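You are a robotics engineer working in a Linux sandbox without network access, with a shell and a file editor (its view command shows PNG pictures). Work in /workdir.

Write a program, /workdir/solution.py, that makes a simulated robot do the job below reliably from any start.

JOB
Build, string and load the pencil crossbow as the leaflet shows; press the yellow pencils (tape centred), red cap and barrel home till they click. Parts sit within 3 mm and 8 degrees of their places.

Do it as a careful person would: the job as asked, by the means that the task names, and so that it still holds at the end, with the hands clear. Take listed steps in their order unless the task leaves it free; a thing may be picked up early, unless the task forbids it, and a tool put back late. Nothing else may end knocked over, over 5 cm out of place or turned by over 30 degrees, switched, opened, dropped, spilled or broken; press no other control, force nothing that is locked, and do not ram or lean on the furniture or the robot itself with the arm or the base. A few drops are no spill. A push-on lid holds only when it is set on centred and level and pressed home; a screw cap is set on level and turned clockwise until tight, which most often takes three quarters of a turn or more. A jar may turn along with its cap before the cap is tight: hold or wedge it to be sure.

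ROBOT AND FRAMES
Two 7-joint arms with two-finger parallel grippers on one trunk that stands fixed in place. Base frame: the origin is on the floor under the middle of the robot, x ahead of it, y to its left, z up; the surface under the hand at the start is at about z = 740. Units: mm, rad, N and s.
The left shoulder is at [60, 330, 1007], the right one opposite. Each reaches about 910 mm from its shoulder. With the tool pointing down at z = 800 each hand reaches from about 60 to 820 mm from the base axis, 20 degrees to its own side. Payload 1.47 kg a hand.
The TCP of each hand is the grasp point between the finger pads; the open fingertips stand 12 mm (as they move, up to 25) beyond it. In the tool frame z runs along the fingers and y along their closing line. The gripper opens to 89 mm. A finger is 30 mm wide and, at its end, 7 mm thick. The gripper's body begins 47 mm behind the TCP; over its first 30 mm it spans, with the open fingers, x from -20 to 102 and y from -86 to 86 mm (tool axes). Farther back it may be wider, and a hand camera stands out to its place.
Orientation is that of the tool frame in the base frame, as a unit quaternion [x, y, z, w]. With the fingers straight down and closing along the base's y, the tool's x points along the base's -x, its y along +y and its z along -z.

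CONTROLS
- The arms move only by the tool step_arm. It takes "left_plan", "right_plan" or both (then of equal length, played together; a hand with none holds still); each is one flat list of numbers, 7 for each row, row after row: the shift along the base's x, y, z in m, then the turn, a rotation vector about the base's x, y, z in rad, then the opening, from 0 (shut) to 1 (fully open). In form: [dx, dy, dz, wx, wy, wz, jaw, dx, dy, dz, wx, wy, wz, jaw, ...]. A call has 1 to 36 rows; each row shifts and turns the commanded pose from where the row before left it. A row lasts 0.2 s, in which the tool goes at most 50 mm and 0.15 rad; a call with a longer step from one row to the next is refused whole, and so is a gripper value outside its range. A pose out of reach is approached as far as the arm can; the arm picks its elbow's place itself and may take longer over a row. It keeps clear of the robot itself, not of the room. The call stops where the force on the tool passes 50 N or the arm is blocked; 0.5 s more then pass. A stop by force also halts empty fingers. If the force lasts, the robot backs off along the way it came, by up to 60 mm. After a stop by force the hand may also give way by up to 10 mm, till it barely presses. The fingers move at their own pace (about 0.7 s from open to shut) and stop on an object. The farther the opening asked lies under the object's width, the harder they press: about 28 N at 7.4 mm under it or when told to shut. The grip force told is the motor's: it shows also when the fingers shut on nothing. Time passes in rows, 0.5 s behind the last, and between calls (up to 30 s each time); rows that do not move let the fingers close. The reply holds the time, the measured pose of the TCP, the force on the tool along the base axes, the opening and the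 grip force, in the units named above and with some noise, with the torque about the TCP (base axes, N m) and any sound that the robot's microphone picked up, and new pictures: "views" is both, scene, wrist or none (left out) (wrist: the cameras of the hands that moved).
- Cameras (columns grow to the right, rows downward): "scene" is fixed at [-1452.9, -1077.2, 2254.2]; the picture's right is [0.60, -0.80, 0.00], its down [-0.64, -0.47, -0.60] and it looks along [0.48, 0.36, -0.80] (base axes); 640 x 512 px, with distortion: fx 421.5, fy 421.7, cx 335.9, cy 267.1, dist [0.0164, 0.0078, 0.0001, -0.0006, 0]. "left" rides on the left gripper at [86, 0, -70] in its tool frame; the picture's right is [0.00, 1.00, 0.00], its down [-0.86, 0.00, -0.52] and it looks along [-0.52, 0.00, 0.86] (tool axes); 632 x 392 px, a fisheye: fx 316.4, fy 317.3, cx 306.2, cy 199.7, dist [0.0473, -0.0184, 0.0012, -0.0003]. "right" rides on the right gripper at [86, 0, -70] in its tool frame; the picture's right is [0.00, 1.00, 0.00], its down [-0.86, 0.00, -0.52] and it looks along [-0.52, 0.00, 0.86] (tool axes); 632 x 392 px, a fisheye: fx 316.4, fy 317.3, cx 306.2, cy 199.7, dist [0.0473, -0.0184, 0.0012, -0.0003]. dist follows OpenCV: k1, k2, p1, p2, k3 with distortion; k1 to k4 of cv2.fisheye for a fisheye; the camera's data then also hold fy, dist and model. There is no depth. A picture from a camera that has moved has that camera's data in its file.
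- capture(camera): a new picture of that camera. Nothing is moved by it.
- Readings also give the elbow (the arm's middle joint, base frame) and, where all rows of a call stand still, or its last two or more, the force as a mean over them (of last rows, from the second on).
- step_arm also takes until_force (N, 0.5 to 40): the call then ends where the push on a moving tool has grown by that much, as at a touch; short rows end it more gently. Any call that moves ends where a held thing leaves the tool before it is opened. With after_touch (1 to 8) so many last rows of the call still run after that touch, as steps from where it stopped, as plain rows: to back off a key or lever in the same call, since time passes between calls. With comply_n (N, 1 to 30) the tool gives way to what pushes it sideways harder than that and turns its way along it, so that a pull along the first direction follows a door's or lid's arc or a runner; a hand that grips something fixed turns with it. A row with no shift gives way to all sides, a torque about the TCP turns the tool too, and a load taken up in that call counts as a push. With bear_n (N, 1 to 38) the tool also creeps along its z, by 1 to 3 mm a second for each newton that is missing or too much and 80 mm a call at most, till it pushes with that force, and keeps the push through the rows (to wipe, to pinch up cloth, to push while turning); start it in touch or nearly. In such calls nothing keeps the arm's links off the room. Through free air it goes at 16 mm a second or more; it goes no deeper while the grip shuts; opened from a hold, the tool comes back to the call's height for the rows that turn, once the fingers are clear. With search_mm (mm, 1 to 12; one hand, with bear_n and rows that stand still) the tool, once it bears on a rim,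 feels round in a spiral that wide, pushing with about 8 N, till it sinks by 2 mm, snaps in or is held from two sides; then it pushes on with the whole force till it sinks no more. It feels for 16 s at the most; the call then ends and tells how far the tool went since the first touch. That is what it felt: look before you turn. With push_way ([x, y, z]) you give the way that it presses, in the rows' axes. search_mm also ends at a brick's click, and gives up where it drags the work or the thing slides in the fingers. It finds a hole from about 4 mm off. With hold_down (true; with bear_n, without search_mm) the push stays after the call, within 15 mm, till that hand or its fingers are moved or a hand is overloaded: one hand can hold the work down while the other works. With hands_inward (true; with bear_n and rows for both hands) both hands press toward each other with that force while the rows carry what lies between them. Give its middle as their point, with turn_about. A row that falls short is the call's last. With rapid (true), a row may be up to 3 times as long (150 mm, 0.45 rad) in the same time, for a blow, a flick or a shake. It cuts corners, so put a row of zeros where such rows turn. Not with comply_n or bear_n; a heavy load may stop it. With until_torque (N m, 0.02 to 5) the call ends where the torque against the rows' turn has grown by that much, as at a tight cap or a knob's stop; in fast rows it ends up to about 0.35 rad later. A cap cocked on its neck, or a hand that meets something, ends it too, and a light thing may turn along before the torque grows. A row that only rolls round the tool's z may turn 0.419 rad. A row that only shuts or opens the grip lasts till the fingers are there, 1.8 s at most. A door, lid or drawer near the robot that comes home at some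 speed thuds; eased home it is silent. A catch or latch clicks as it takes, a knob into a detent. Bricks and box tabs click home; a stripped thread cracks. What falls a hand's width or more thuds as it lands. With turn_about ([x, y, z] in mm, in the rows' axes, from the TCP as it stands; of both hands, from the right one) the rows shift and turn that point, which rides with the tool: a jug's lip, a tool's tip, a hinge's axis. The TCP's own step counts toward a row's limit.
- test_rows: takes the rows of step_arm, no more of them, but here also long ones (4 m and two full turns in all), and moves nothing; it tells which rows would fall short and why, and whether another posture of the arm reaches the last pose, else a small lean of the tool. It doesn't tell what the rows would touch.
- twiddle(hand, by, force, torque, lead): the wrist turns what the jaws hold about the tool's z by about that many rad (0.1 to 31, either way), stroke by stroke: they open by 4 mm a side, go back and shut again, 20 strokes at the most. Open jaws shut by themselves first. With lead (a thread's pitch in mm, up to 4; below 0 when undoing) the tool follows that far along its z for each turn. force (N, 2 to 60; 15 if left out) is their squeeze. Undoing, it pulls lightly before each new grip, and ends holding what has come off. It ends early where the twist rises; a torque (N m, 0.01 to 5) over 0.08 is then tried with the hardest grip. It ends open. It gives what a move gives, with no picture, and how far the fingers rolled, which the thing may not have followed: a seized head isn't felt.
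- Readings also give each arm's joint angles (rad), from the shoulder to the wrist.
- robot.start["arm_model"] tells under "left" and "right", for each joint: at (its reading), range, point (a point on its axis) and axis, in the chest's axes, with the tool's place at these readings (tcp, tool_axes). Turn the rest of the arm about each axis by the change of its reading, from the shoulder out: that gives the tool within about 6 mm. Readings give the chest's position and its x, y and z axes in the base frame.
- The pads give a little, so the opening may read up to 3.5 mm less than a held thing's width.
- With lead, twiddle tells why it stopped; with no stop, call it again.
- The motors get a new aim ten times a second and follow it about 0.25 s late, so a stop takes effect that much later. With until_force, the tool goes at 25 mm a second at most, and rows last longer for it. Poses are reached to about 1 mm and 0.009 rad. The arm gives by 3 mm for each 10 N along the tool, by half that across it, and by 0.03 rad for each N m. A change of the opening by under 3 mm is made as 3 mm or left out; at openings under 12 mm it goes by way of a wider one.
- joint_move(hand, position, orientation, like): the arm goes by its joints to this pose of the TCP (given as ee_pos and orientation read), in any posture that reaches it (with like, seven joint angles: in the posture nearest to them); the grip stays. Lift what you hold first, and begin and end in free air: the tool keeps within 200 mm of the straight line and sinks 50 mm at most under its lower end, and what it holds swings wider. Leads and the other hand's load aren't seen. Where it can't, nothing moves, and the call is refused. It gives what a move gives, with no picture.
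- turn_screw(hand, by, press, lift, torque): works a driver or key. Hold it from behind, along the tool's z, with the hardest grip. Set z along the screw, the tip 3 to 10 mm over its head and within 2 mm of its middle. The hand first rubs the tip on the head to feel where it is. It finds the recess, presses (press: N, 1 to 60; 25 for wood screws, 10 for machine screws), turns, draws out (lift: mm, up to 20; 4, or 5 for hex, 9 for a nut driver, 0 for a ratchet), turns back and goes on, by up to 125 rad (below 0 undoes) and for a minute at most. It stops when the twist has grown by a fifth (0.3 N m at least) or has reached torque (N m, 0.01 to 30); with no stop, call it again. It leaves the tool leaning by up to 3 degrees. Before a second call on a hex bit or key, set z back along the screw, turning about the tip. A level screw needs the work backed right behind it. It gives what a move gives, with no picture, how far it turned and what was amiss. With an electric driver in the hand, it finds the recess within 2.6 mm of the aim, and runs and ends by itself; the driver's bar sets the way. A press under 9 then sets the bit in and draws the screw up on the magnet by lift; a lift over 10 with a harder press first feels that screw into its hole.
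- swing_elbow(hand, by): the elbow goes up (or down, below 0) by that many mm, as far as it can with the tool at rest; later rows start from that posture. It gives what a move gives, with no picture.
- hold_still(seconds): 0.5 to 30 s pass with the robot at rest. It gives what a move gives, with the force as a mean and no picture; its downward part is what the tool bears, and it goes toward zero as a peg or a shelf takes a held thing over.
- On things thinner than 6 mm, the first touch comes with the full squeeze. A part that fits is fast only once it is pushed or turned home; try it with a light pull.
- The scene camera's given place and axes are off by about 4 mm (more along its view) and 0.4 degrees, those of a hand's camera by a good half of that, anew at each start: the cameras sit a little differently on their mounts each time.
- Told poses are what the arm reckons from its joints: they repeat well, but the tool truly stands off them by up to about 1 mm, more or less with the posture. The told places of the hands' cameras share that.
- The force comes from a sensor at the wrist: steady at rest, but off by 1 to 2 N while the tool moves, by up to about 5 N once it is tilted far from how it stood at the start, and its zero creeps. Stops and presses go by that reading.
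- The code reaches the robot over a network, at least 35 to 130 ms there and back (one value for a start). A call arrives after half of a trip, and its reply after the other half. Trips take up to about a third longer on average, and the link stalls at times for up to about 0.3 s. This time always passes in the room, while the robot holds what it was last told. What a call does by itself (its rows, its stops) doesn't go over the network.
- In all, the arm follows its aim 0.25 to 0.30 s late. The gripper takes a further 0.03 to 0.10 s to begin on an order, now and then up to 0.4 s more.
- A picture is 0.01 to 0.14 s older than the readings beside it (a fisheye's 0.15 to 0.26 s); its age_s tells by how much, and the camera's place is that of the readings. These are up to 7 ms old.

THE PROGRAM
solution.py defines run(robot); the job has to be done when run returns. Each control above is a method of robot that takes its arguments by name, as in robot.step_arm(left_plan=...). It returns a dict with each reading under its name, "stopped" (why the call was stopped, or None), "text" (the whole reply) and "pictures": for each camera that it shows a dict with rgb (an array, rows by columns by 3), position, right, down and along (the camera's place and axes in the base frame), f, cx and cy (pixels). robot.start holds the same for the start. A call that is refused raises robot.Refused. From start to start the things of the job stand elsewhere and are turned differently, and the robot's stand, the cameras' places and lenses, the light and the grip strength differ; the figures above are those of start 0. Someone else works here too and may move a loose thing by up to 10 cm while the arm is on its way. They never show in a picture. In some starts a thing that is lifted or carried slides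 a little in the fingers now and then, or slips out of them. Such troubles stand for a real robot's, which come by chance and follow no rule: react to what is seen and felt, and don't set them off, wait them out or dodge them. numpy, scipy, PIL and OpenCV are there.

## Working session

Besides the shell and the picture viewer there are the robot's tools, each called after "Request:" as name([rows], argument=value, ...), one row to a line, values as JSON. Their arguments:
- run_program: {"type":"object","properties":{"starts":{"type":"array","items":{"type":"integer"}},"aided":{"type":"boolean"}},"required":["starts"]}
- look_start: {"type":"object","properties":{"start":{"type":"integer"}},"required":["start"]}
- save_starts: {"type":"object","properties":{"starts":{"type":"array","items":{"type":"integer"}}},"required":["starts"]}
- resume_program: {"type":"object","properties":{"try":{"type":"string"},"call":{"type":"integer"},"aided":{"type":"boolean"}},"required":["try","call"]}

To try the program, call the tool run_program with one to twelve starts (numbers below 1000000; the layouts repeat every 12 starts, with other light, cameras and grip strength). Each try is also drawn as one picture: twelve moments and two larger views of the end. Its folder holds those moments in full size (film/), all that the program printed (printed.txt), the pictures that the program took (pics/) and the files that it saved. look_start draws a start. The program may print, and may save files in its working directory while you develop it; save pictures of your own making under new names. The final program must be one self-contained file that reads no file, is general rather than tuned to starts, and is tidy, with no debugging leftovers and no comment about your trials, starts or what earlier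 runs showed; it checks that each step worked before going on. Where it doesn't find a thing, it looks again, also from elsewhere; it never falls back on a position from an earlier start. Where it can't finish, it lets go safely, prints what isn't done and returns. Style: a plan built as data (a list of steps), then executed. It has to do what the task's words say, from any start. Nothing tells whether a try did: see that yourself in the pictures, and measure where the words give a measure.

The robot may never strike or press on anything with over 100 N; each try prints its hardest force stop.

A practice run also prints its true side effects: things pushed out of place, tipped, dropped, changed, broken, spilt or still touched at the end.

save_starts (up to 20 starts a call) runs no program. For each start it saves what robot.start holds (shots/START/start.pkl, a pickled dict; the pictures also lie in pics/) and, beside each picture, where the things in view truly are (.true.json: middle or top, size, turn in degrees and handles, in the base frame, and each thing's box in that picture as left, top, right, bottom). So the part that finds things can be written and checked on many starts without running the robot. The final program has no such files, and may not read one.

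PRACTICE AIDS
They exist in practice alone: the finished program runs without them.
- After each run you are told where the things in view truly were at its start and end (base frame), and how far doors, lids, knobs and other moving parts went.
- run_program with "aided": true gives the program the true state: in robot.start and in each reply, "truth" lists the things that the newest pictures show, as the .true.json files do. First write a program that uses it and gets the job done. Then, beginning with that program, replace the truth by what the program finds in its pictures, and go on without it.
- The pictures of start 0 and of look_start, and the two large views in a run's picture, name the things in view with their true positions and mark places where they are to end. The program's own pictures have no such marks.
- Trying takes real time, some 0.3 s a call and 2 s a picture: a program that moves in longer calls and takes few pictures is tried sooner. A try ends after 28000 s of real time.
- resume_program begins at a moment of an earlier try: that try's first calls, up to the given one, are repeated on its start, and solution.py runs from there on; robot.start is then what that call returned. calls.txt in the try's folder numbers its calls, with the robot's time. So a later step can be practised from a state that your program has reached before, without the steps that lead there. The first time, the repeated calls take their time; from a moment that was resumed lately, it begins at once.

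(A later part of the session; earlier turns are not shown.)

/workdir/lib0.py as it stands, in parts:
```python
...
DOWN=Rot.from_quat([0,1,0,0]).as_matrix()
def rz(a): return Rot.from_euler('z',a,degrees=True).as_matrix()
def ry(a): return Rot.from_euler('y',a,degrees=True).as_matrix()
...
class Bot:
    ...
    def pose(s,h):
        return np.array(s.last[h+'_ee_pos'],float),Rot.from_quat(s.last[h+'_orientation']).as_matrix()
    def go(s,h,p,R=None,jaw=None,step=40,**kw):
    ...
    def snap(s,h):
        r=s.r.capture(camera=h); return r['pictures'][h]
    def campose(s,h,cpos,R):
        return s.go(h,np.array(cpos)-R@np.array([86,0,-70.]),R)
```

View /workdir/v/leaf0.png

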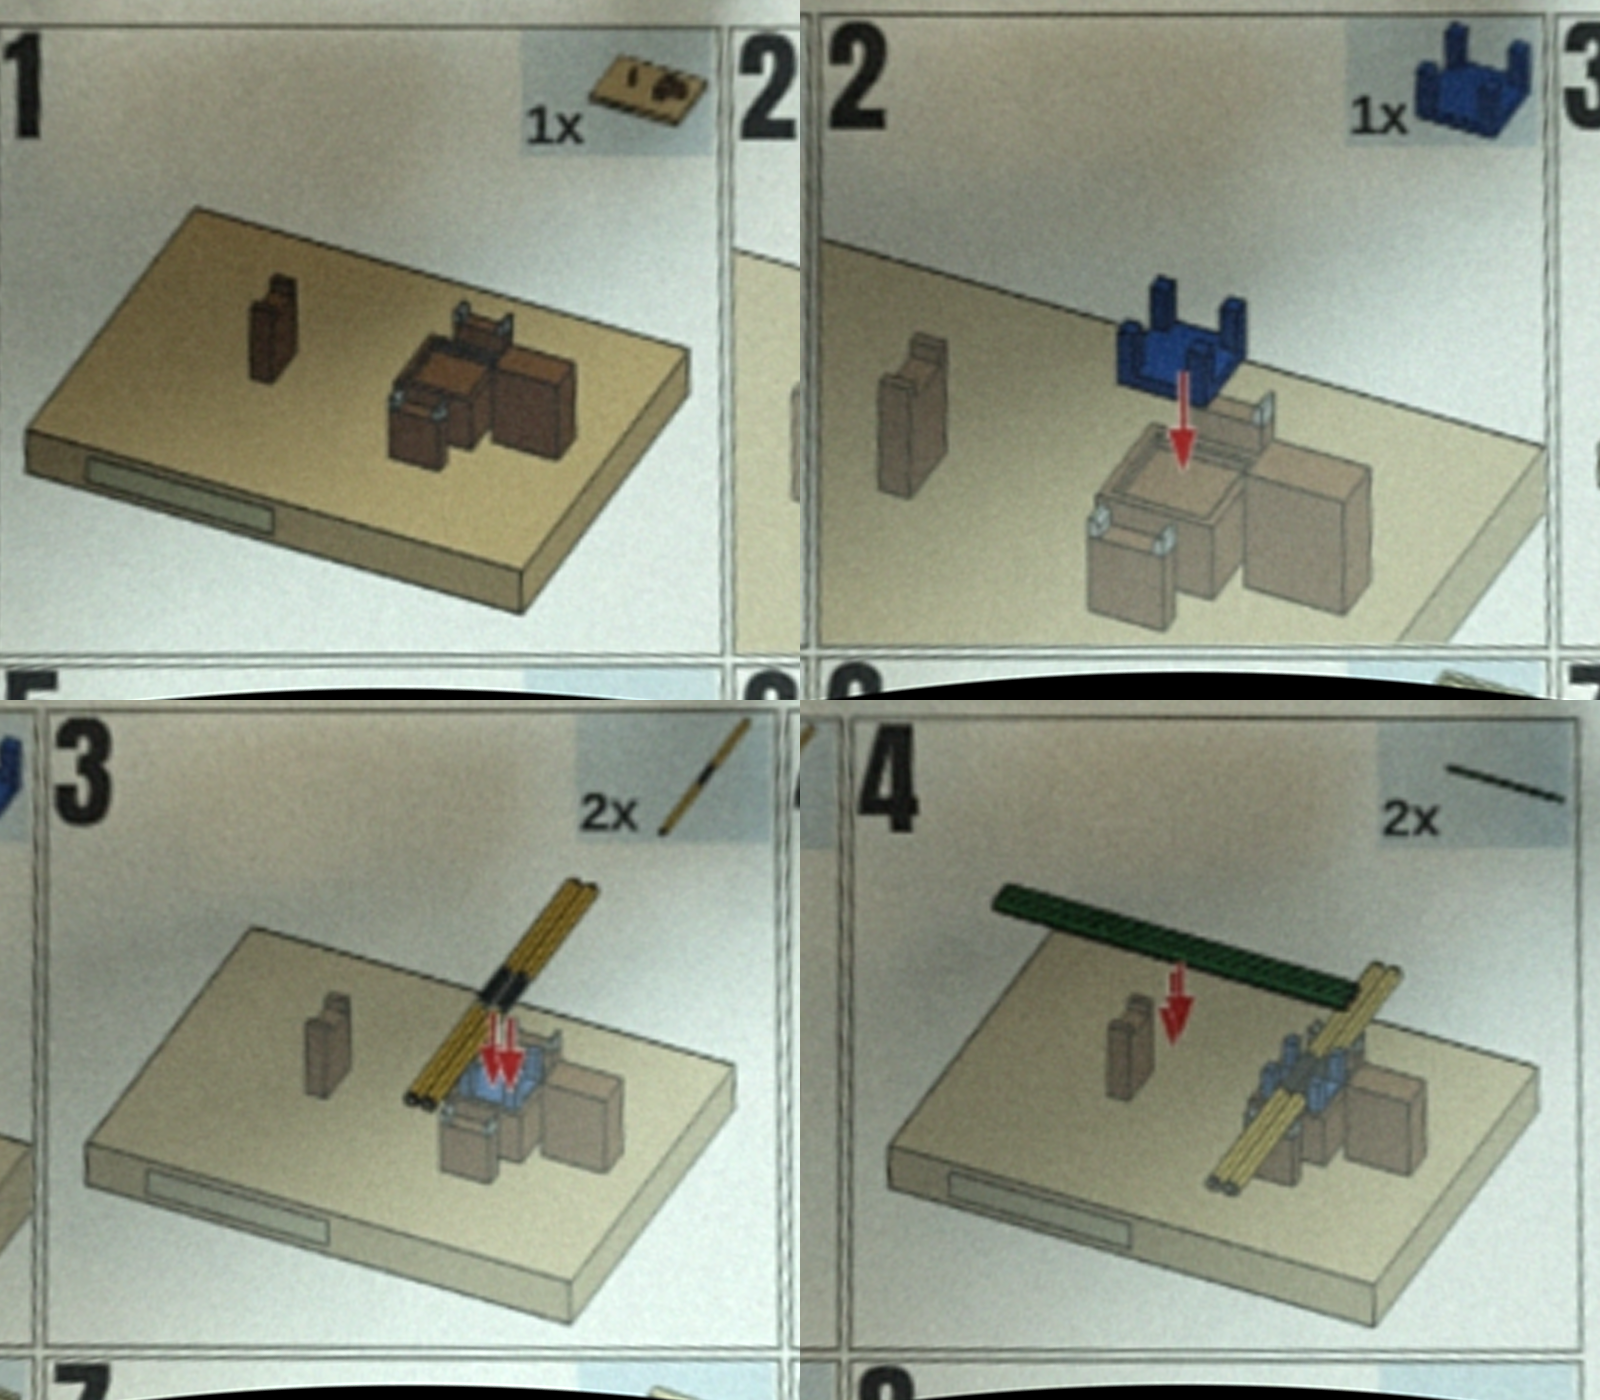

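View /workdir/v/leaf1.png

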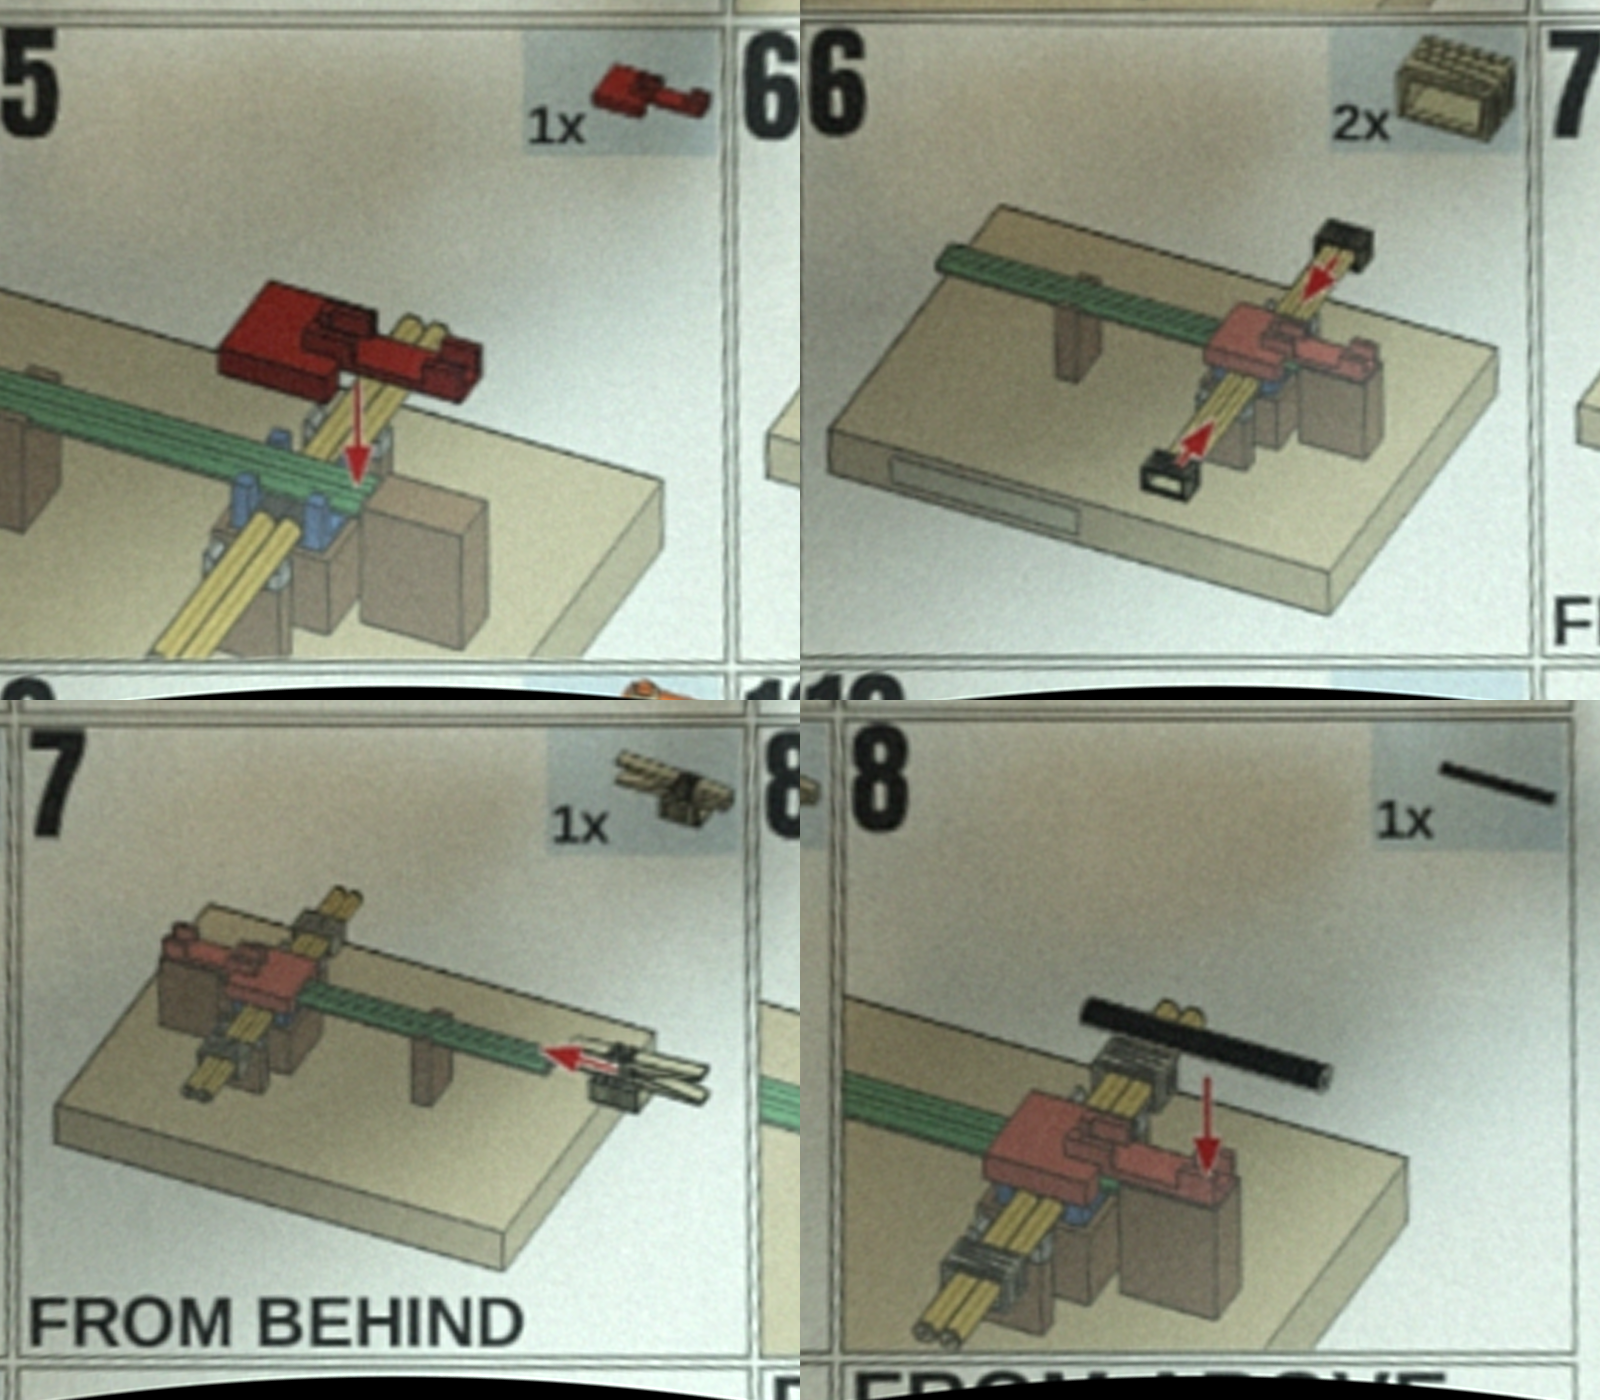

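View /workdir/v/leaf2.png

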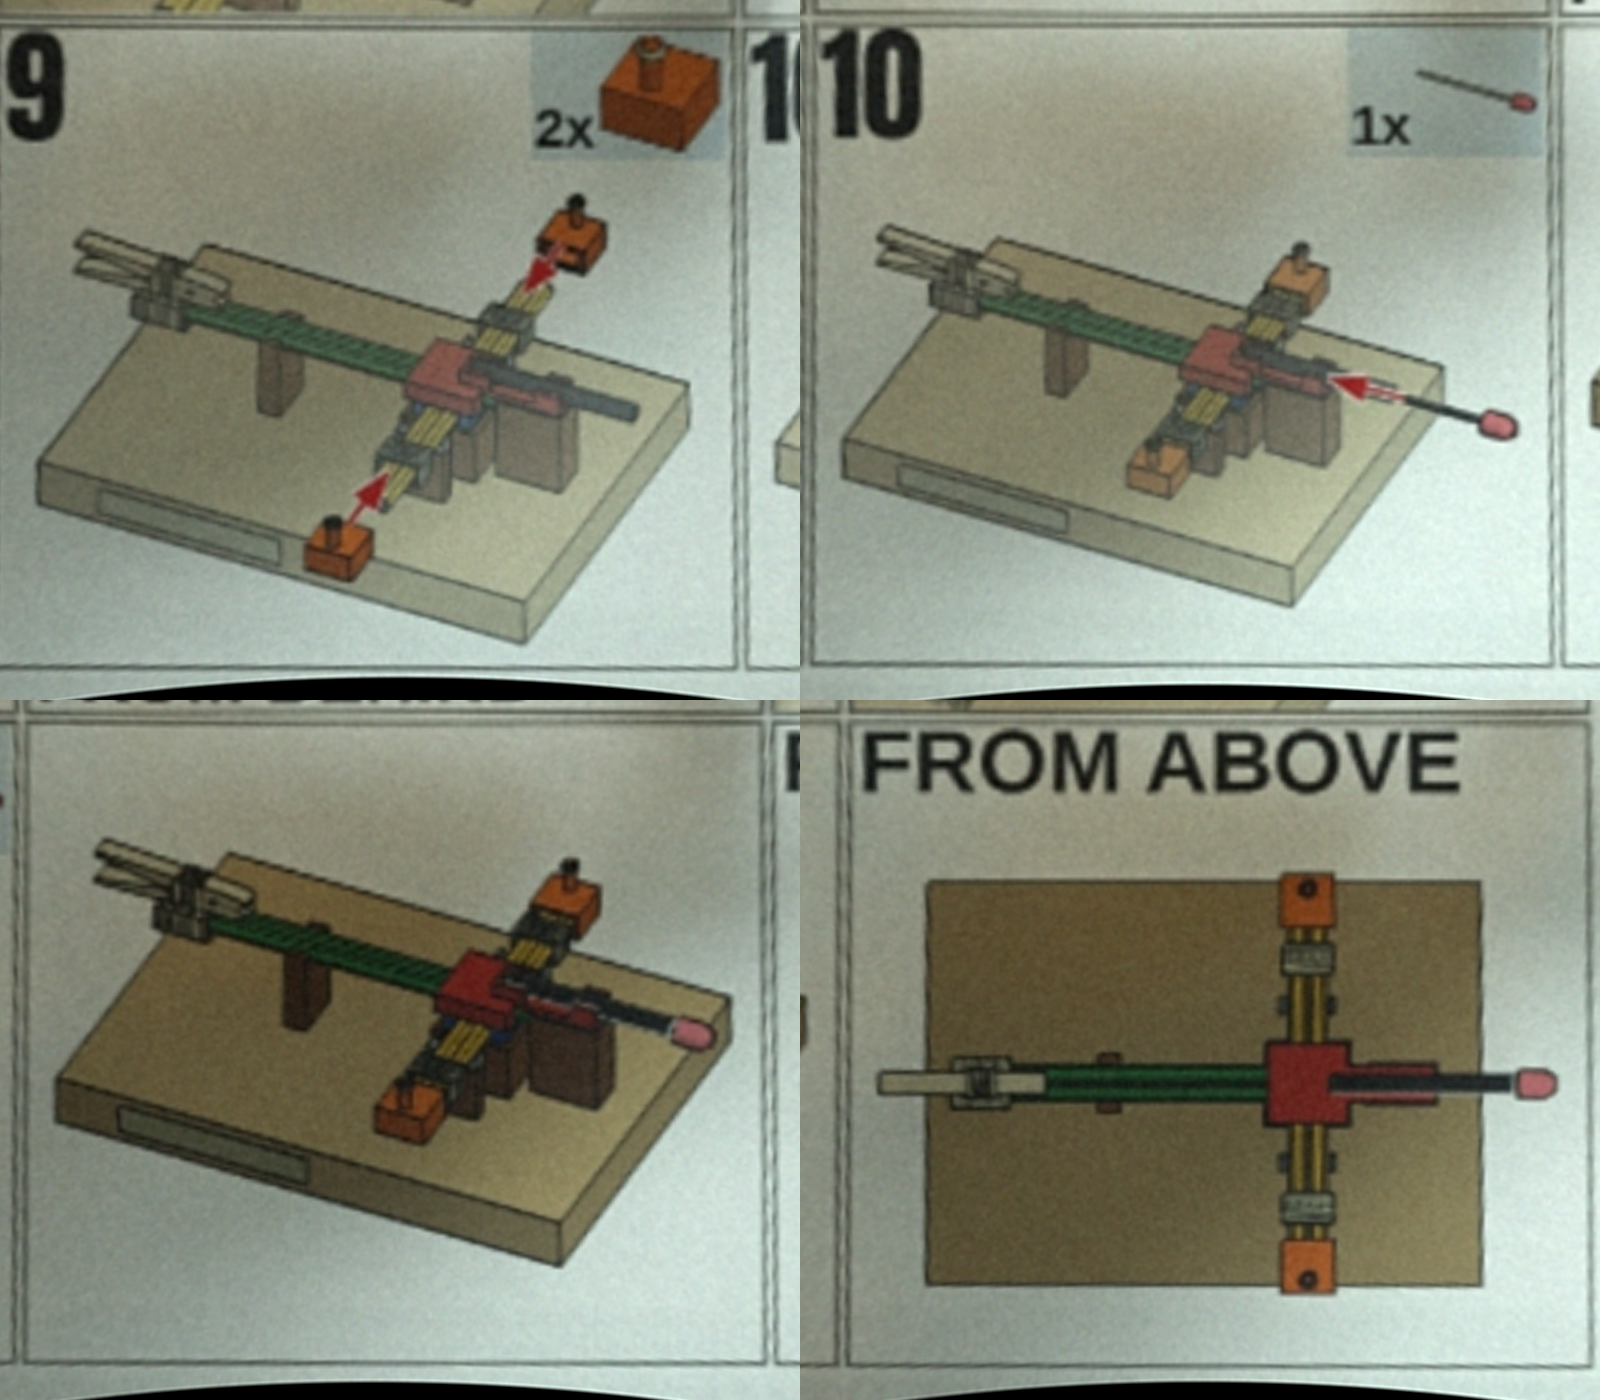

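View /workdir/runs/003_start0/film.png

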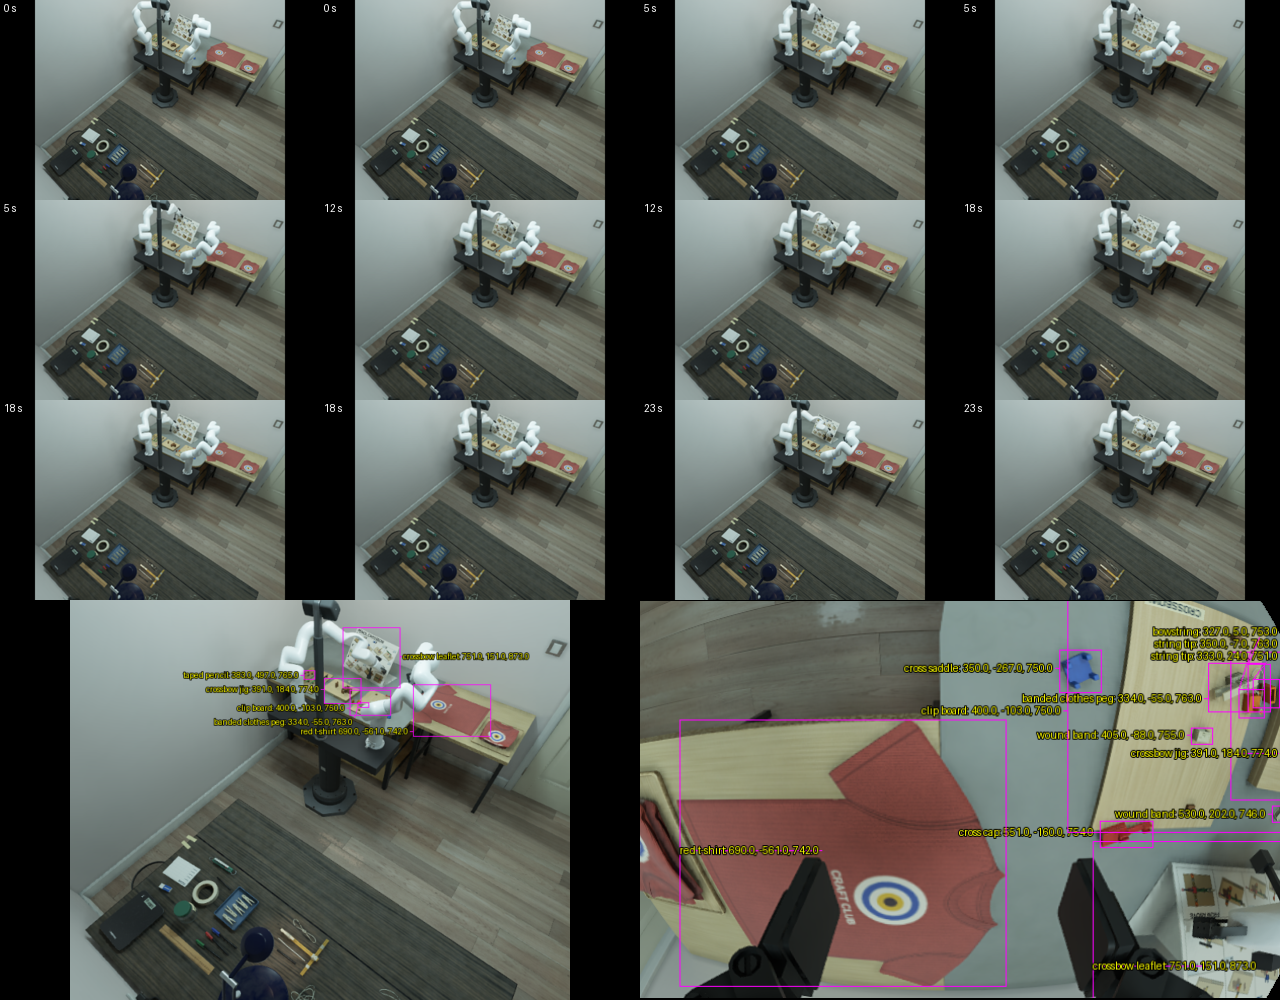

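```bash
cd /workdir; cat > t.py <<'EOF'
import time
def run(robot):
    b=Bot(robot)
    for h in ['left','right']:
        for sgn in [1,-1]:
            r=robot.test_rows(**{h+'_plan':[0,0,0,0,0,sgn*0.3,1]*20}); print(h,sgn,r)
    b.go('right',[480,-290,850])
    print('small moves')
    for d in [(0,0,0),(0,0,0),(0.3,0,0),(0.3,0,0),(0.3,0,0),(0.3,0,0),(0,0,0),(-0.3,0,0),(-0.3,0,0),(-0.3,0,0),(-0.3,0,0),(0,1,0),(0,1,0),(0,-1,0),(0,-1,0),(0,0,0),(0,0,-1),(0,0,1),(20,0,0),(0,0,0),(-20,0,0),(0,0,0),(20,0,0),(-20,0,0)]:
        r=robot.step_arm(right_plan=[x/1000 for x in d]+[0,0,0,1]); b.last=r
        print(d,r['right_ee_pos'],r['right_orientation'],r['right_contact_force'],r['right_joint angles'],r['clock'])
    print(r)
    for j in [1,0.75,0.5,0.35,0.25,0.15,0.0]:
        b.go('right',[480,-290,775],DOWN,jaw=j)
        b.last=robot.step_arm(right_plan=[0,0,0,0,0,0,j]*3)
        b.snap('right')
        r=robot.step_arm(right_plan=[0,0,-.001,0,0,0,j]*30,until_force=3); b.last=r
        print('touch',j,r['right_opening'],r['right_ee_pos'],r['right_contact_force'],r['right_ft_torque'],r['stopped'],r['clock'])
        r=robot.hold_still(seconds=0.5); print('   ',r['right_ee_pos'],r['right_contact_force']); b.last=r
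        b.go('right',[480,-290,775],DOWN)
    print(r['text'])
EOF
cat lib0.py t.py > solution.py
```

```text
(no output)
```

Request:
run_program(starts=[0])

```text
start 0: the program ran to its end; ended at 78 s after 71 calls; force stops 0; side effects: none; picture: runs/004_start0/film.png
truly, at the start (base frame, mm): crossbow jig middle [391.0, 184.0, 774.0], turned -94.0 degrees; stock pencil middle [384.0, 457.0, 765.0], turned 2.0 degrees; stock pencil middle [385.0, 417.0, 765.0], turned 2.0 degrees; cross saddle middle [350.0, -267.0, 750.0], turned -61.0 degrees; wound band middle [530.0, 202.0, 746.0], turned -32.0 degrees; wound band middle [405.0, -88.0, 755.0], turned -90.0 degrees; banded clothes peg middle [334.0, -55.0, 763.0], turned 116.0 degrees; string tip middle [333.0, 24.0, 751.0], turned 16.0 degrees; string tip middle [350.0, -7.0, 763.0], turned 101.0 degrees; eraser-tipped dart middle [320.0, 375.0, 766.0], turned -178.0 degrees; taped pencil middle [382.0, 537.0, 765.0], turned -88.0 degrees; taped pencil middle [383.0, 497.0, 765.0], turned -88.0 degrees; cross cap middle [551.0, -160.0, 754.0], turned 111.0 degrees; short barrel middle [446.0, 378.0, 765.0], turned 2.0 degrees; clip board middle [400.0, -103.0, 750.0], turned -90.0 degrees; bowstring middle [327.0, 5.0, 753.0]
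truly, at the end (base frame, mm): crossbow jig middle [391.0, 184.0, 774.0], turned -94.0 degrees; stock pencil middle [384.0, 457.0, 765.0], turned 2.0 degrees; stock pencil middle [385.0, 417.0, 765.0], turned 2.0 degrees; cross saddle middle [350.0, -267.0, 750.0], turned -61.0 degrees; wound band middle [530.0, 202.0, 746.0], turned -32.0 degrees; wound band middle [405.0, -88.0, 755.0], turned -90.0 degrees; banded clothes peg middle [334.0, -55.0, 763.0], turned 116.0 degrees; string tip middle [333.0, 24.0, 751.0], turned 16.0 degrees; string tip middle [350.0, -7.0, 763.0], turned 101.0 degrees; eraser-tipped dart middle [320.0, 375.0, 766.0], turned -178.0 degrees; taped pencil middle [382.0, 537.0, 765.0], turned -88.0 degrees; taped pencil middle [383.0, 497.0, 765.0], turned -88.0 degrees; cross cap middle [551.0, -160.0, 754.0], turned 111.0 degrees; short barrel middle [446.0, 378.0, 765.0], turned 2.0 degrees; clip board middle [400.0, -103.0, 750.0], turned -90.0 degrees; bowstring middle [327.0, 5.0, 753.0]
 the force on the tool changed by as much as was asked; the commanded pose now lies on the row's line, as far along as the tool got 53.7
    [479.3, -290.2, 765.2] [-0.2, 0.2, -0.2]
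go right [ 480 -290  775] err [ 0.1  0.3 -0.8] [-0.34  0.34  0.11] None [-0.1, 0.2, -0.4] t 55.6
go right [ 480 -290  775] err [-0.1  0.3  0.5] [ 0.   -0.11  0.11] None [-0.2, 0.4, -0.4] t 57.0
touch 0.25 22.0 [480.0, -289.7, 765.0] [0.0, 0.1, 0.1] [-0.03, -0.02, 0.0] stopped in row 13 (right hand): the force on the tool changed by as much as was asked; the commanded pose now lies on the row's line, as far along as the tool got 61.4
    [479.9, -289.7, 765.0] [0.0, 0.3, 0.0]
go right [ 480 -290  775] err [-0.1 -0.2 -0.3] [ 0.    0.   -0.46] None [-0.1, 0.3, -0.4] t 63.2
go right [ 480 -290  775] err [ 0.1 -0.1 -0.1] [-0.11 -0.11  0.11] None [0.0, 0.3, -0.4] t 64.1
touch 0.15 12.9 [480.2, -290.0, 765.3] [0.0, 0.1, -0.1] [-0.02, -0.02, 0.0] stopped in row 12 (right hand): the force on the tool changed by as much as was asked; the commanded pose now lies on the row's line, as far along as the tool got 68.3
    [480.2, -290.1, 765.3] [-0.1, 0.2, -0.3]
go right [ 480 -290  775] err [-0.2 -0.1 -1. ] [-0.11  0.    0.11] None [-0.1, 0.3, -0.7] t 70.2
go right [ 480 -290  775] err [-0.3 -0.4  1. ] [-0.11  0.    0.11] None [0.1, 0.2, -0.5] t 71.6
touch 0.0 0.0 [480.2, -289.6, 764.6] [0.2, 0.3, 0.1] [-0.04, 0.0, 0.0] stopped in row 14 (right hand): the force on the tool changed by as much as was asked; the commanded pose now lies on the row's line, as far along as the tool got 76.3
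    [480.1, -289.6, 764.6] [0.0, 0.3, 0.0]
go right [ 480 -290  775] err [ 0.1 -0.5 -0.1] [0.34 0.23 0.  ] None [0.0, -0.1, -0.4] t 78.2
clock: 77.3
left_ee_pos: [443.1, 297.6, 1041.1]
left_orientation: [0.0, 1.0, 0.0, 0.0]
left_contact_force: [0.0, -0.1, 0.1]
left_mean force: [0.03, -0.15, -0.04]
left_ft_torque: [0.01, 0.01, 0.0]
left_opening: 88.9
left_grip_force: 0.1
left_joint angles: [1.222, -0.581, -0.89, 2.129, -0.447, 1.419, -2.649]
left_elbow: [52.9, 468.8, 1269.9]
right_ee_pos: [480.1, -289.6, 764.6]
right_orientation: [-0.001, 1.0, -0.001, 0.0]
right_contact_force: [0.0, 0.3, 0.0]
right_mean force: [0.03, 0.32, 0.04]
right_ft_torque: [-0.03, 0.0, 0.0]
right_opening: 0.0
right_grip_force: 22.7
right_joint angles: [2.129, -0.515, -2.079, 2.375, -0.785, 0.654, -2.484]
right_elbow: [187.1, -446.9, 1250.0]
chest position: [0.2, -0.1, 1006.9]
chest axes: [[1.0, 0.0, 0.0], [0.0, 1.0, 0.0], [0.0, 0.0, 1.0]]
```

```bash
cd /workdir; cut -c1-900 runs/004_start0/printed.txt | grep -v "^go" | head -48
```

```text
left 1 {'stopped': None, 'text': 'every row is in reach', 'every row is in reach': '', 'pictures': {}}
left -1 {'stopped': None, 'text': "left hand would fall short: row 5, 6, 7, 8, 9, 10, 11, 12, 13, 14, 15 (row 5: the arm would meet the robot's body; short by 0.0 mm and 0.279 rad; another posture of the arm reaches the last pose)", 'left hand would fall short': "row 5, 6, 7, 8, 9, 10, 11, 12, 13, 14, 15 (row 5: the arm would meet the robot's body; short by 0.0 mm and 0.279 rad; another posture of the arm reaches the last pose)", 'pictures': {}}
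right 1 {'stopped': None, 'text': 'right hand would fall short: row 5, 6, 7, 8, 9, 10, 11, 12, 13, 14, 15 (row 5: joint 7 at its end (1 is at the shoulder); short by 0.0 mm and 0.07 rad; another posture of the arm reaches the last pose)', 'right hand would fall short': 'row 5, 6, 7, 8, 9, 10, 11, 12, 13, 14, 15 (row 5: joint 7 at its end (1 is at the shoulder); short by 0.0 mm and 0.07 rad; another posture of the arm reaches the last pose)', 'pictures': {}}
right -1 {'stopped': None, 'text': 'every row is in reach', 'every row is in reach': '', 'pictures': {}}
small moves
(0, 0, 0) [479.4, -290.6, 850.1] [-0.001, 1.0, 0.0, 0.0] [0.0, 0.3, -0.2] [1.794, -0.159, -1.696, 2.382, -0.232, 0.754, -2.875] 2.9
(0, 0, 0) [479.5, -290.5, 850.2] [-0.001, 1.0, 0.0, 0.0] [0.0, 0.3, -0.1] [1.794, -0.159, -1.696, 2.381, -0.232, 0.754, -2.875] 3.9
(0.3, 0, 0) [480.3, -289.8, 850.3] [-0.001, 1.0, 0.0, 0.0] [0.0, 0.4, -0.3] [1.794, -0.185, -1.693, 2.377, -0.271, 0.761, -2.845] 4.7
(0.3, 0, 0) [480.3, -290.2, 849.9] [0.0, 1.0, 0.0, 0.0] [0.1, -0.1, -0.3] [1.787, -0.206, -1.684, 2.375, -0.297, 0.764, -2.826] 5.5
(0.3, 0, 0) [481.6, -290.0, 850.3] [-0.001, 1.0, 0.0, 0.0] [0.3, -0.3, 0.3] [1.785, -0.232, -1.682, 2.37, -0.333, 0.773, -2.8] 6.5
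(0.3, 0, 0) [481.1, -290.2, 850.2] [-0.001, 1.0, 0.0, 0.0] [-0.1, -0.2, -0.1] [1.775, -0.251, -1.67, 2.37, -0.361, 0.78, -2.779] 7.4
(0, 0, 0) [481.1, -290.2, 850.1] [-0.001, 1.0, 0.0, 0.0] [-0.1, 0.0, 0.0] [1.775, -0.251, -1.67, 2.368, -0.361, 0.78, -2.779] 8.2
(-0.3, 0, 0) [481.1, -290.2, 850.1] [-0.001, 1.0, 0.0, 0.0] [0.0, 0.0, 0.0] [1.775, -0.251, -1.67, 2.37, -0.361, 0.78, -2.779] 9.0
(-0.3, 0, 0) [481.1, -290.2, 850.1] [-0.001, 1.0, 0.0, 0.0] [0.0, -0.1, 0.0] [1.775, -0.251, -1.67, 2.37, -0.361, 0.78, -2.779] 9.8
(-0.3, 0, 0) [481.1, -290.2, 850.1] [-0.001, 1.0, 0.0, 0.0] [-0.1, -0.1, 0.0] [1.775, -0.251, -1.67, 2.37, -0.361, 0.78, -2.779] 10.6
(-0.3, 0, 0) [479.5, -290.2, 850.1] [-0.001, 1.0, 0.0, 0.0] [0.0, 0.0, -0.1] [1.761, -0.25, -1.656, 2.375, -0.358, 0.778, -2.78] 11.4
(0, 1, 0) [480.6, -289.7, 850.1] [-0.001, 1.0, 0.0, 0.0] [-0.1, -0.1, -0.2] [1.772, -0.251, -1.665, 2.372, -0.36, 0.778, -2.777] 12.2
(0, 1, 0) [480.2, -288.3, 850.0] [-0.001, 1.0, 0.0, 0.0] [0.2, -0.2, -0.4] [1.777, -0.251, -1.667, 2.372, -0.36, 0.778, -2.775] 13.2
(0, -1, 0) [479.9, -289.0, 850.0] [-0.001, 1.0, 0.0, 0.0] [-0.1, -0.3, -0.2] [1.768, -0.25, -1.66, 2.374, -0.358, 0.778, -2.777] 14.0
(0, -1, 0) [480.6, -289.6, 850.0] [-0.001, 1.0, 0.0, 0.0] [-0.2, 0.1, -0.1] [1.772, -0.251, -1.665, 2.372, -0.36, 0.778, -2.777] 14.8
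(0, 0, 0) [480.5, -289.6, 850.0] [-0.001, 1.0, 0.0, 0.0] [-0.2, -0.1, -0.2] [1.772, -0.251, -1.665, 2.372, -0.36, 0.778, -2.777] 15.6
(0, 0, -1) [480.4, -289.9, 848.9] [-0.001, 1.0, 0.0, 0.0] [-0.1, 0.0, 0.0] [1.778, -0.253, -1.674, 2.372, -0.363, 0.777, -2.775] 16.4
(0, 0, 1) [480.2, -289.7, 850.2] [-0.001, 1.0, 0.0, 0.0] [-0.2, -0.1, -0.2] [1.772, -0.251, -1.665, 2.372, -0.361, 0.778, -2.777] 17.2
(20, 0, 0) [500.2, -289.6, 850.7] [-0.001, 1.0, 0.0, 0.0] [-0.3, 0.5, -0.2] [1.946, -0.311, -1.829, 2.293, -0.419, 0.813, -2.742] 18.1
(0, 0, 0) [499.9, -290.1, 850.4] [-0.001, 1.0, 0.0, 0.0] [-0.1, -0.1, -0.1] [1.943, -0.309, -1.827, 2.297, -0.419, 0.81, -2.742] 18.9
(-20, 0, 0) [479.8, -290.5, 850.2] [-0.001, 1.0, -0.001, 0.001] [-0.1, -0.4, -0.5] [1.749, -0.288, -1.641, 2.372, -0.412, 0.791, -2.74] 19.7
(0, 0, 0) [480.2, -290.5, 850.5] [-0.001, 1.0, 0.0, 0.0] [0.0, -0.1, -0.3] [1.752, -0.29, -1.644, 2.368, -0.41, 0.794, -2.742] 20.5
(20, 0, 0) [500.0, -289.7, 850.5] [-0.001, 1.0, 0.0, -0.001] [-0.1, 0.3, -0.5] [1.927, -0.337, -1.806, 2.292, -0.452, 0.824, -2.717] 21.4
(-20, 0, 0) [480.6, -290.5, 849.9] [-0.001, 1.0, -0.001, 0.001] [-0.1, -0.1, 0.0] [1.759, -0.284, -1.653, 2.37, -0.407, 0.789, -2.744] 22.2
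{'stopped': None, 'text': "clock: 22.2\nleft_ee_pos: [443.2, 297.7, 1041.2]\nleft_orientation: [0.0, 1.0, 0.0, 0.0]\nleft_contact_force: [0.2, -0.1, 0.2]\nleft_ft_torque: [0.01, 0.03, 0.01]\nleft_opening: 88.9\nleft_grip_force: 0.1\nleft_joint angles: [1.222, -0.581, -0.89, 2.129, -0.447, 1.421, -2.649]\nleft_elbow: [52.9, 468.8, 1269.9]\nright_ee_pos: [480.6, -290.5, 849.9]\nright_orientation: [-0.001, 1.0, -0.001, 0.001]\nright_contact_force: [-0.1, -0.1, 0.0]\nright_ft_torque: [0.02, -0.01, 0.0]\nright_opening: 88.9\nright_grip_force: 0.1\nright_joint angles: [1.759, -0.284, -1.653, 2.37, -0.407, 0.789, -2.744]\nright_elbow: [128.1, -405.0, 1287.0]\nright joints allow a turn about the tool's z of: [5.934, -0.698]\nchest position: [0.2, -0.1, 1006.9]\nchest axes: [[1.0, 0.0, 0.0], [0.0, 1.0, 0.0], [0.0, 0.0, 1.0]]", 'clock': 22.2, 'left_ee_pos': [443.2, 297.7, 1041.2], 'left_orientatio
touch 1 88.9 [479.6, -290.0, 752.2] [0.1, 0.0, 0.1] [-0.01, 0.0, 0.0] stopped in row 25 (right hand): the force on the tool changed by as much as was asked; the commanded pose now lies on the row's line, as far along as the tool got 30.1
    [479.5, -290.0, 752.2] [0.0, 0.2, 0.0]
touch 0.75 66.9 [480.3, -289.4, 759.5] [-0.2, 0.0, 0.1] [-0.01, -0.03, 0.0] stopped in row 18 (right hand): the force on the tool changed by as much as was asked; the commanded pose now lies on the row's line, as far along as the tool got 38.7
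    [480.3, -289.4, 759.5] [-0.2, 0.1, -0.1]
touch 0.5 44.8 [479.5, -290.0, 763.4] [-0.3, 0.3, -0.2] [-0.05, -0.04, 0.0] stopped in row 14 (right hand): the force on the tool changed by as much as was asked; the commanded pose now lies on the row's line, as far along as the tool got 46.6
    [479.5, -290.1, 763.4] [-0.2, 0.3, -0.3]
touch 0.35 30.8 [479.3, -290.3, 765.2] [-0.4, 0.4, -0.1] [-0.07, -0.04, -0.01] stopped in row 13 (right hand): the force on the tool changed by as much as was asked; the commanded pose now lies on the row's line, as far along as the tool got 53.7
    [479.3, -290.2, 765.2] [-0.2, 0.2, -0.2]
touch 0.25 22.0 [480.0, -289.7, 765.0] [0.0, 0.1, 0.1] [-0.03, -0.02, 0.0] stopped in row 13 (right hand): the force on the tool changed by as much as was asked; the commanded pose now lies on the row's line, as far along as the tool got 61.4
    [479.9, -289.7, 765.0] [0.0, 0.3, 0.0]
touch 0.15 12.9 [480.2, -290.0, 765.3] [0.0, 0.1, -0.1] [-0.02, -0.02, 0.0] stopped in row 12 (right hand): the force on the tool changed by as much as was asked; the commanded pose now lies on the row's line, as far along as the tool got 68.3
    [480.2, -290.1, 765.3] [-0.1, 0.2, -0.3]
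touch 0.0 0.0 [480.2, -289.6, 764.6] [0.2, 0.3, 0.1] [-0.04, 0.0, 0.0] stopped in row 14 (right hand): the force on the tool changed by as much as was asked; the commanded pose now lies on the row's line, as far along as the tool got 76.3
    [480.1, -289.6, 764.6] [0.0, 0.3, 0.0]
clock: 77.3
left_ee_pos: [443.1, 297.6, 1041.1]
left_orientation: [0.0, 1.0, 0.0, 0.0]
left_contact_force: [0.0, -0.1, 0.1]
```

```bash
cd /workdir; cat >> lib0.py <<'EOF'
    def view(s,h,P,yaw,tilt,dist,a=22,tag=''):
        R=rz(yaw)@ry(-tilt)@DOWN
        d=R@np.array([-np.sin(np.radians(a)),0,np.cos(np.radians(a))])
        s.campose(h,np.array(P,float)-dist*d,R)
        c=s.snap(h); s.n=getattr(s,'n',0)+1
        np.save(f'v_{tag}_{s.n:02d}.npy',dict(c,pose=s.pose(h),hand=h),allow_pickle=True)
        return c
    def up(s,h,z=900):
        p,R=s.pose(h); s.go(h,[p[0],p[1],z])
EOF
cat > t.py <<'EOF'
def run(robot):
    b=Bot(robot)
    b.go('right',[400,-350,1000])
    J=np.array([391,184,0.]); Rj=rz(-94)
    P=J+Rj@np.array([52,0,800.])
    for yaw in [-4,41,86,131,176,221,266]:
        b.view('left',P,yaw,0,125,tag='jig')
        if yaw in (-4,41,86,266): b.view('left',P,yaw,45,130,tag='jig')
        b.view('left',P,yaw,0,170,tag='jig')
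    for yaw in [176,86]: b.view('left',P,yaw,0,200,tag='jig')
    P=J+Rj@np.array([-41,0,800.])
    b.view('left',P,86,0,125,tag='rest')
    b.view('left',P,-4,0,125,tag='rest')
    b.view('left',P,-4,45,125,tag='rest')
    b.view('left',P,-50,40,125,tag='rest')
    b.up('left')
    for P in ([446,378,765],[320,375,766],[383,497,765]):
        b.view('left',P,0,0,125,tag='rack')
        b.view('left',P,90,0,125,tag='rack')
        b.view('left',P,90,30,125,tag='rack')
        b.up('left')
    b.go('left',[400,400,1000],DOWN)
    for tag,P in (('saddle',[350,-267,750]),('cap',[551,-160,754]),('band',[405,-88,755]),('peg',[334,-55,763]),('tip',[342,8,757])):
        for yaw in ([0,-90,-180] if tag!='tip' else [40,0,-180]):
            b.view('right',P,yaw,0,130,tag=tag)
            if yaw>-100: b.view('right',P,yaw,28,135,tag=tag)
        b.up('right'); b.go('right',b.pose('right')[0],rz(-90)@DOWN)
EOF
cat lib0.py t.py > solution.py
```

```text
(no output)
```

Request:
run_program(starts=[0])

```text
start 0: the program ran to its end; ended at 159 s after 132 calls; force stops 0; side effects: none; picture: runs/005_start0/film.png
truly, at the start (base frame, mm): crossbow jig middle [391.0, 184.0, 774.0], turned -94.0 degrees; stock pencil middle [384.0, 457.0, 765.0], turned 2.0 degrees; stock pencil middle [385.0, 417.0, 765.0], turned 2.0 degrees; cross saddle middle [350.0, -267.0, 750.0], turned -61.0 degrees; wound band middle [530.0, 202.0, 746.0], turned -32.0 degrees; wound band middle [405.0, -88.0, 755.0], turned -90.0 degrees; banded clothes peg middle [334.0, -55.0, 763.0], turned 116.0 degrees; string tip middle [333.0, 24.0, 751.0], turned 16.0 degrees; string tip middle [350.0, -7.0, 763.0], turned 101.0 degrees; eraser-tipped dart middle [320.0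, 375.0, 766.0], turned -178.0 degrees; taped pencil middle [382.0, 537.0, 765.0], turned -88.0 degrees; taped pencil middle [383.0, 497.0, 765.0], turned -88.0 degrees; cross cap middle [551.0, -160.0, 754.0], turned 111.0 degrees; short barrel middle [446.0, 378.0, 765.0], turned 2.0 degrees; clip board middle [400.0, -103.0, 750.0], turned -90.0 degrees; bowstring middle [327.0, 5.0, 753.0]
truly, at the end (base frame, mm): crossbow jig middle [391.0, 184.0, 774.0], turned -94.0 degrees; stock pencil middle [384.0, 457.0, 765.0], turned 2.0 degrees; stock pencil middle [385.0, 417.0, 765.0], turned 2.0 degrees; wound band middle [530.0, 202.0, 746.0], turned -32.0 degrees; wound band middle [405.0, -88.0, 755.0], turned -90.0 degrees; banded clothes peg middle [334.0, -55.0, 763.0], turned 116.0 degrees; string tip middle [333.0, 24.0, 751.0], turned 16.0 degrees; string tip middle [350.0, -7.0, 763.0], turned 101.0 degrees; eraser-tipped dart middle [320.0, 375.0, 766.0], turned -178.0 degrees; taped pencil middle [382.0, 537.0, 765.0], turned -88.0 degrees; taped pencil middle [383.0, 497.0, 765.0], turned -88.0 degrees; bowstring middle [327.0, 5.0, 753.0]; clip board middle [400.0, -103.0, 750.0], turned -90.0 degrees; pencil board middle [374.0, 457.0, 753.0], turned -88.0 degrees; crossbow leaflet middle [751.0, 151.0, 873.0], turned -99.0 degrees
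  819.3] err [ 0.6  0.2 -0.2] [ 0.18  0.14 -0.12] None [-0.3, 0.4, -0.5] t 104.8
go right [ 513.7 -160.   804.5] err [-0.7 -1.2  0.5] [ 0.23  0.   -0.  ] None [-0.6, -0.3, -0.1] t 107.9
go right [ 513.  -161.2  900. ] err [ 0.4  0.6 -0.6] [ 0.   -0.12  0.23] None [-0.5, 0.1, -0.4] t 109.2
go right [ 513.4 -160.6  899.4] err [0.  0.1 0.8] [-0.24 -0.41  0.16] None [-0.3, 0.0, -0.2] t 112.2
go right [442.3 -88.  805.5] err [ 0.2 -0.5 -0.1] [-0.34  0.23 -0.11] None [-0.1, 0.1, 0.0] t 115.3
go right [410.4 -88.  820.3] err [-0.1  0.4 -0.7] [0.33 0.12 0.08] None [0.0, 0.1, -0.2] t 116.8
go right [ 405.  -125.3  805.5] err [0.8 0.3 0.1] [-0.24  0.24 -0.16] None [-0.3, 0.0, -0.7] t 119.8
go right [405.  -93.4 820.3] err [-0.1  0.3 -0. ] [ 0.08 -0.2   0.22] None [-0.2, 0.2, -0.8] t 121.3
go right [367.7 -88.  805.5] err [-0.5 -1.1  0.1] [ 0.23 -0.11 -0.  ] None [-0.2, -0.3, -0.5] t 124.4
go right [367.2 -89.1 900. ] err [0.1 0.  0.6] [ 0.23 -0.    0.34] None [-0.5, 0.3, -0.6] t 125.7
go right [367.3 -89.1 900.6] err [-0.2  0.3 -0.4] [-0.08 -0.24 -0.16] None [-0.2, 0.1, -0.2] t 128.7
go right [371.3 -55.  813.5] err [1.5 0.  1. ] [-0.11  0.    0.11] None [-0.2, 0.2, -0.2] t 131.7
go right [339.4 -55.  828.3] err [-0.8  0.5 -0.5] [ 0.42 -0.24 -0.25] None [-0.1, 0.0, -0.1] t 133.2
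go right [334.  -92.3 813.5] err [-0.1 -1.8 -0.1] [0.08 0.08 0.16] None [-0.3, 0.3, -0.2] t 136.3
go right [334.  -60.4 828.3] err [-0.1  0.2 -0.1] [ 0.26  0.02 -0.26] None [-0.3, 0.4, -1.2] t 137.8
go right [296.7 -55.  813.5] err [-0.7 -1.1  0.1] [-0.11  0.34 -0.11] None [-0.7, -0.1, -0.5] t 140.8
go right [296.  -56.1 900. ] err [0.5 0.5 0.8] [ 0.23 -0.11  0.11] None [-0.2, -0.1, -0.4] t 142.1
go right [296.5 -55.6 900.8] err [ 0.1  0.3 -0.6] [ 0.    0.   -0.16] None [-0.6, 0.2, -0.3] t 145.1
go right [370.6  32.  807.5] err [ 0.7 -0.2 -0.6] [0.07 0.15 0.5 ] None [-0.7, 0.1, -0.5] t 149.2
go right [346.1  11.5 822.3] err [ 0.1 -0.5  0.5] [-0.06 -0.09 -0.02] None [-0.1, 0.1, -0.1] t 150.6
go right [379.3   8.  807.5] err [-0.3  0.9 -0.3] [ 0.11 -0.11 -0.46] None [-0.5, 0.3, -0.5] t 152.7
go right [347.4   8.  822.3] err [ 0.1 -1.   0.9] [0.03 0.34 0.36] None [0.1, 0.3, -0.3] t 154.2
go right [304.7   8.  807.5] err [17.2 -0.2  5.6] [ 18.7    0.12 -75.42] None [-0.5, 0.6, -0.2] t 157.7
go right [321.9   7.8 900. ] err [  1.8  -0.1 -80.7] [ 0.38 -0.48 -0.58] None [-0.4, 0.4, -0.4] t 158.6
go right [323.7   7.7 819.3] err [0.3 0.  0.2] [  18.64   18.4  -164.69] None [-0.4, 0.4, -0.4] t 159.4
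```

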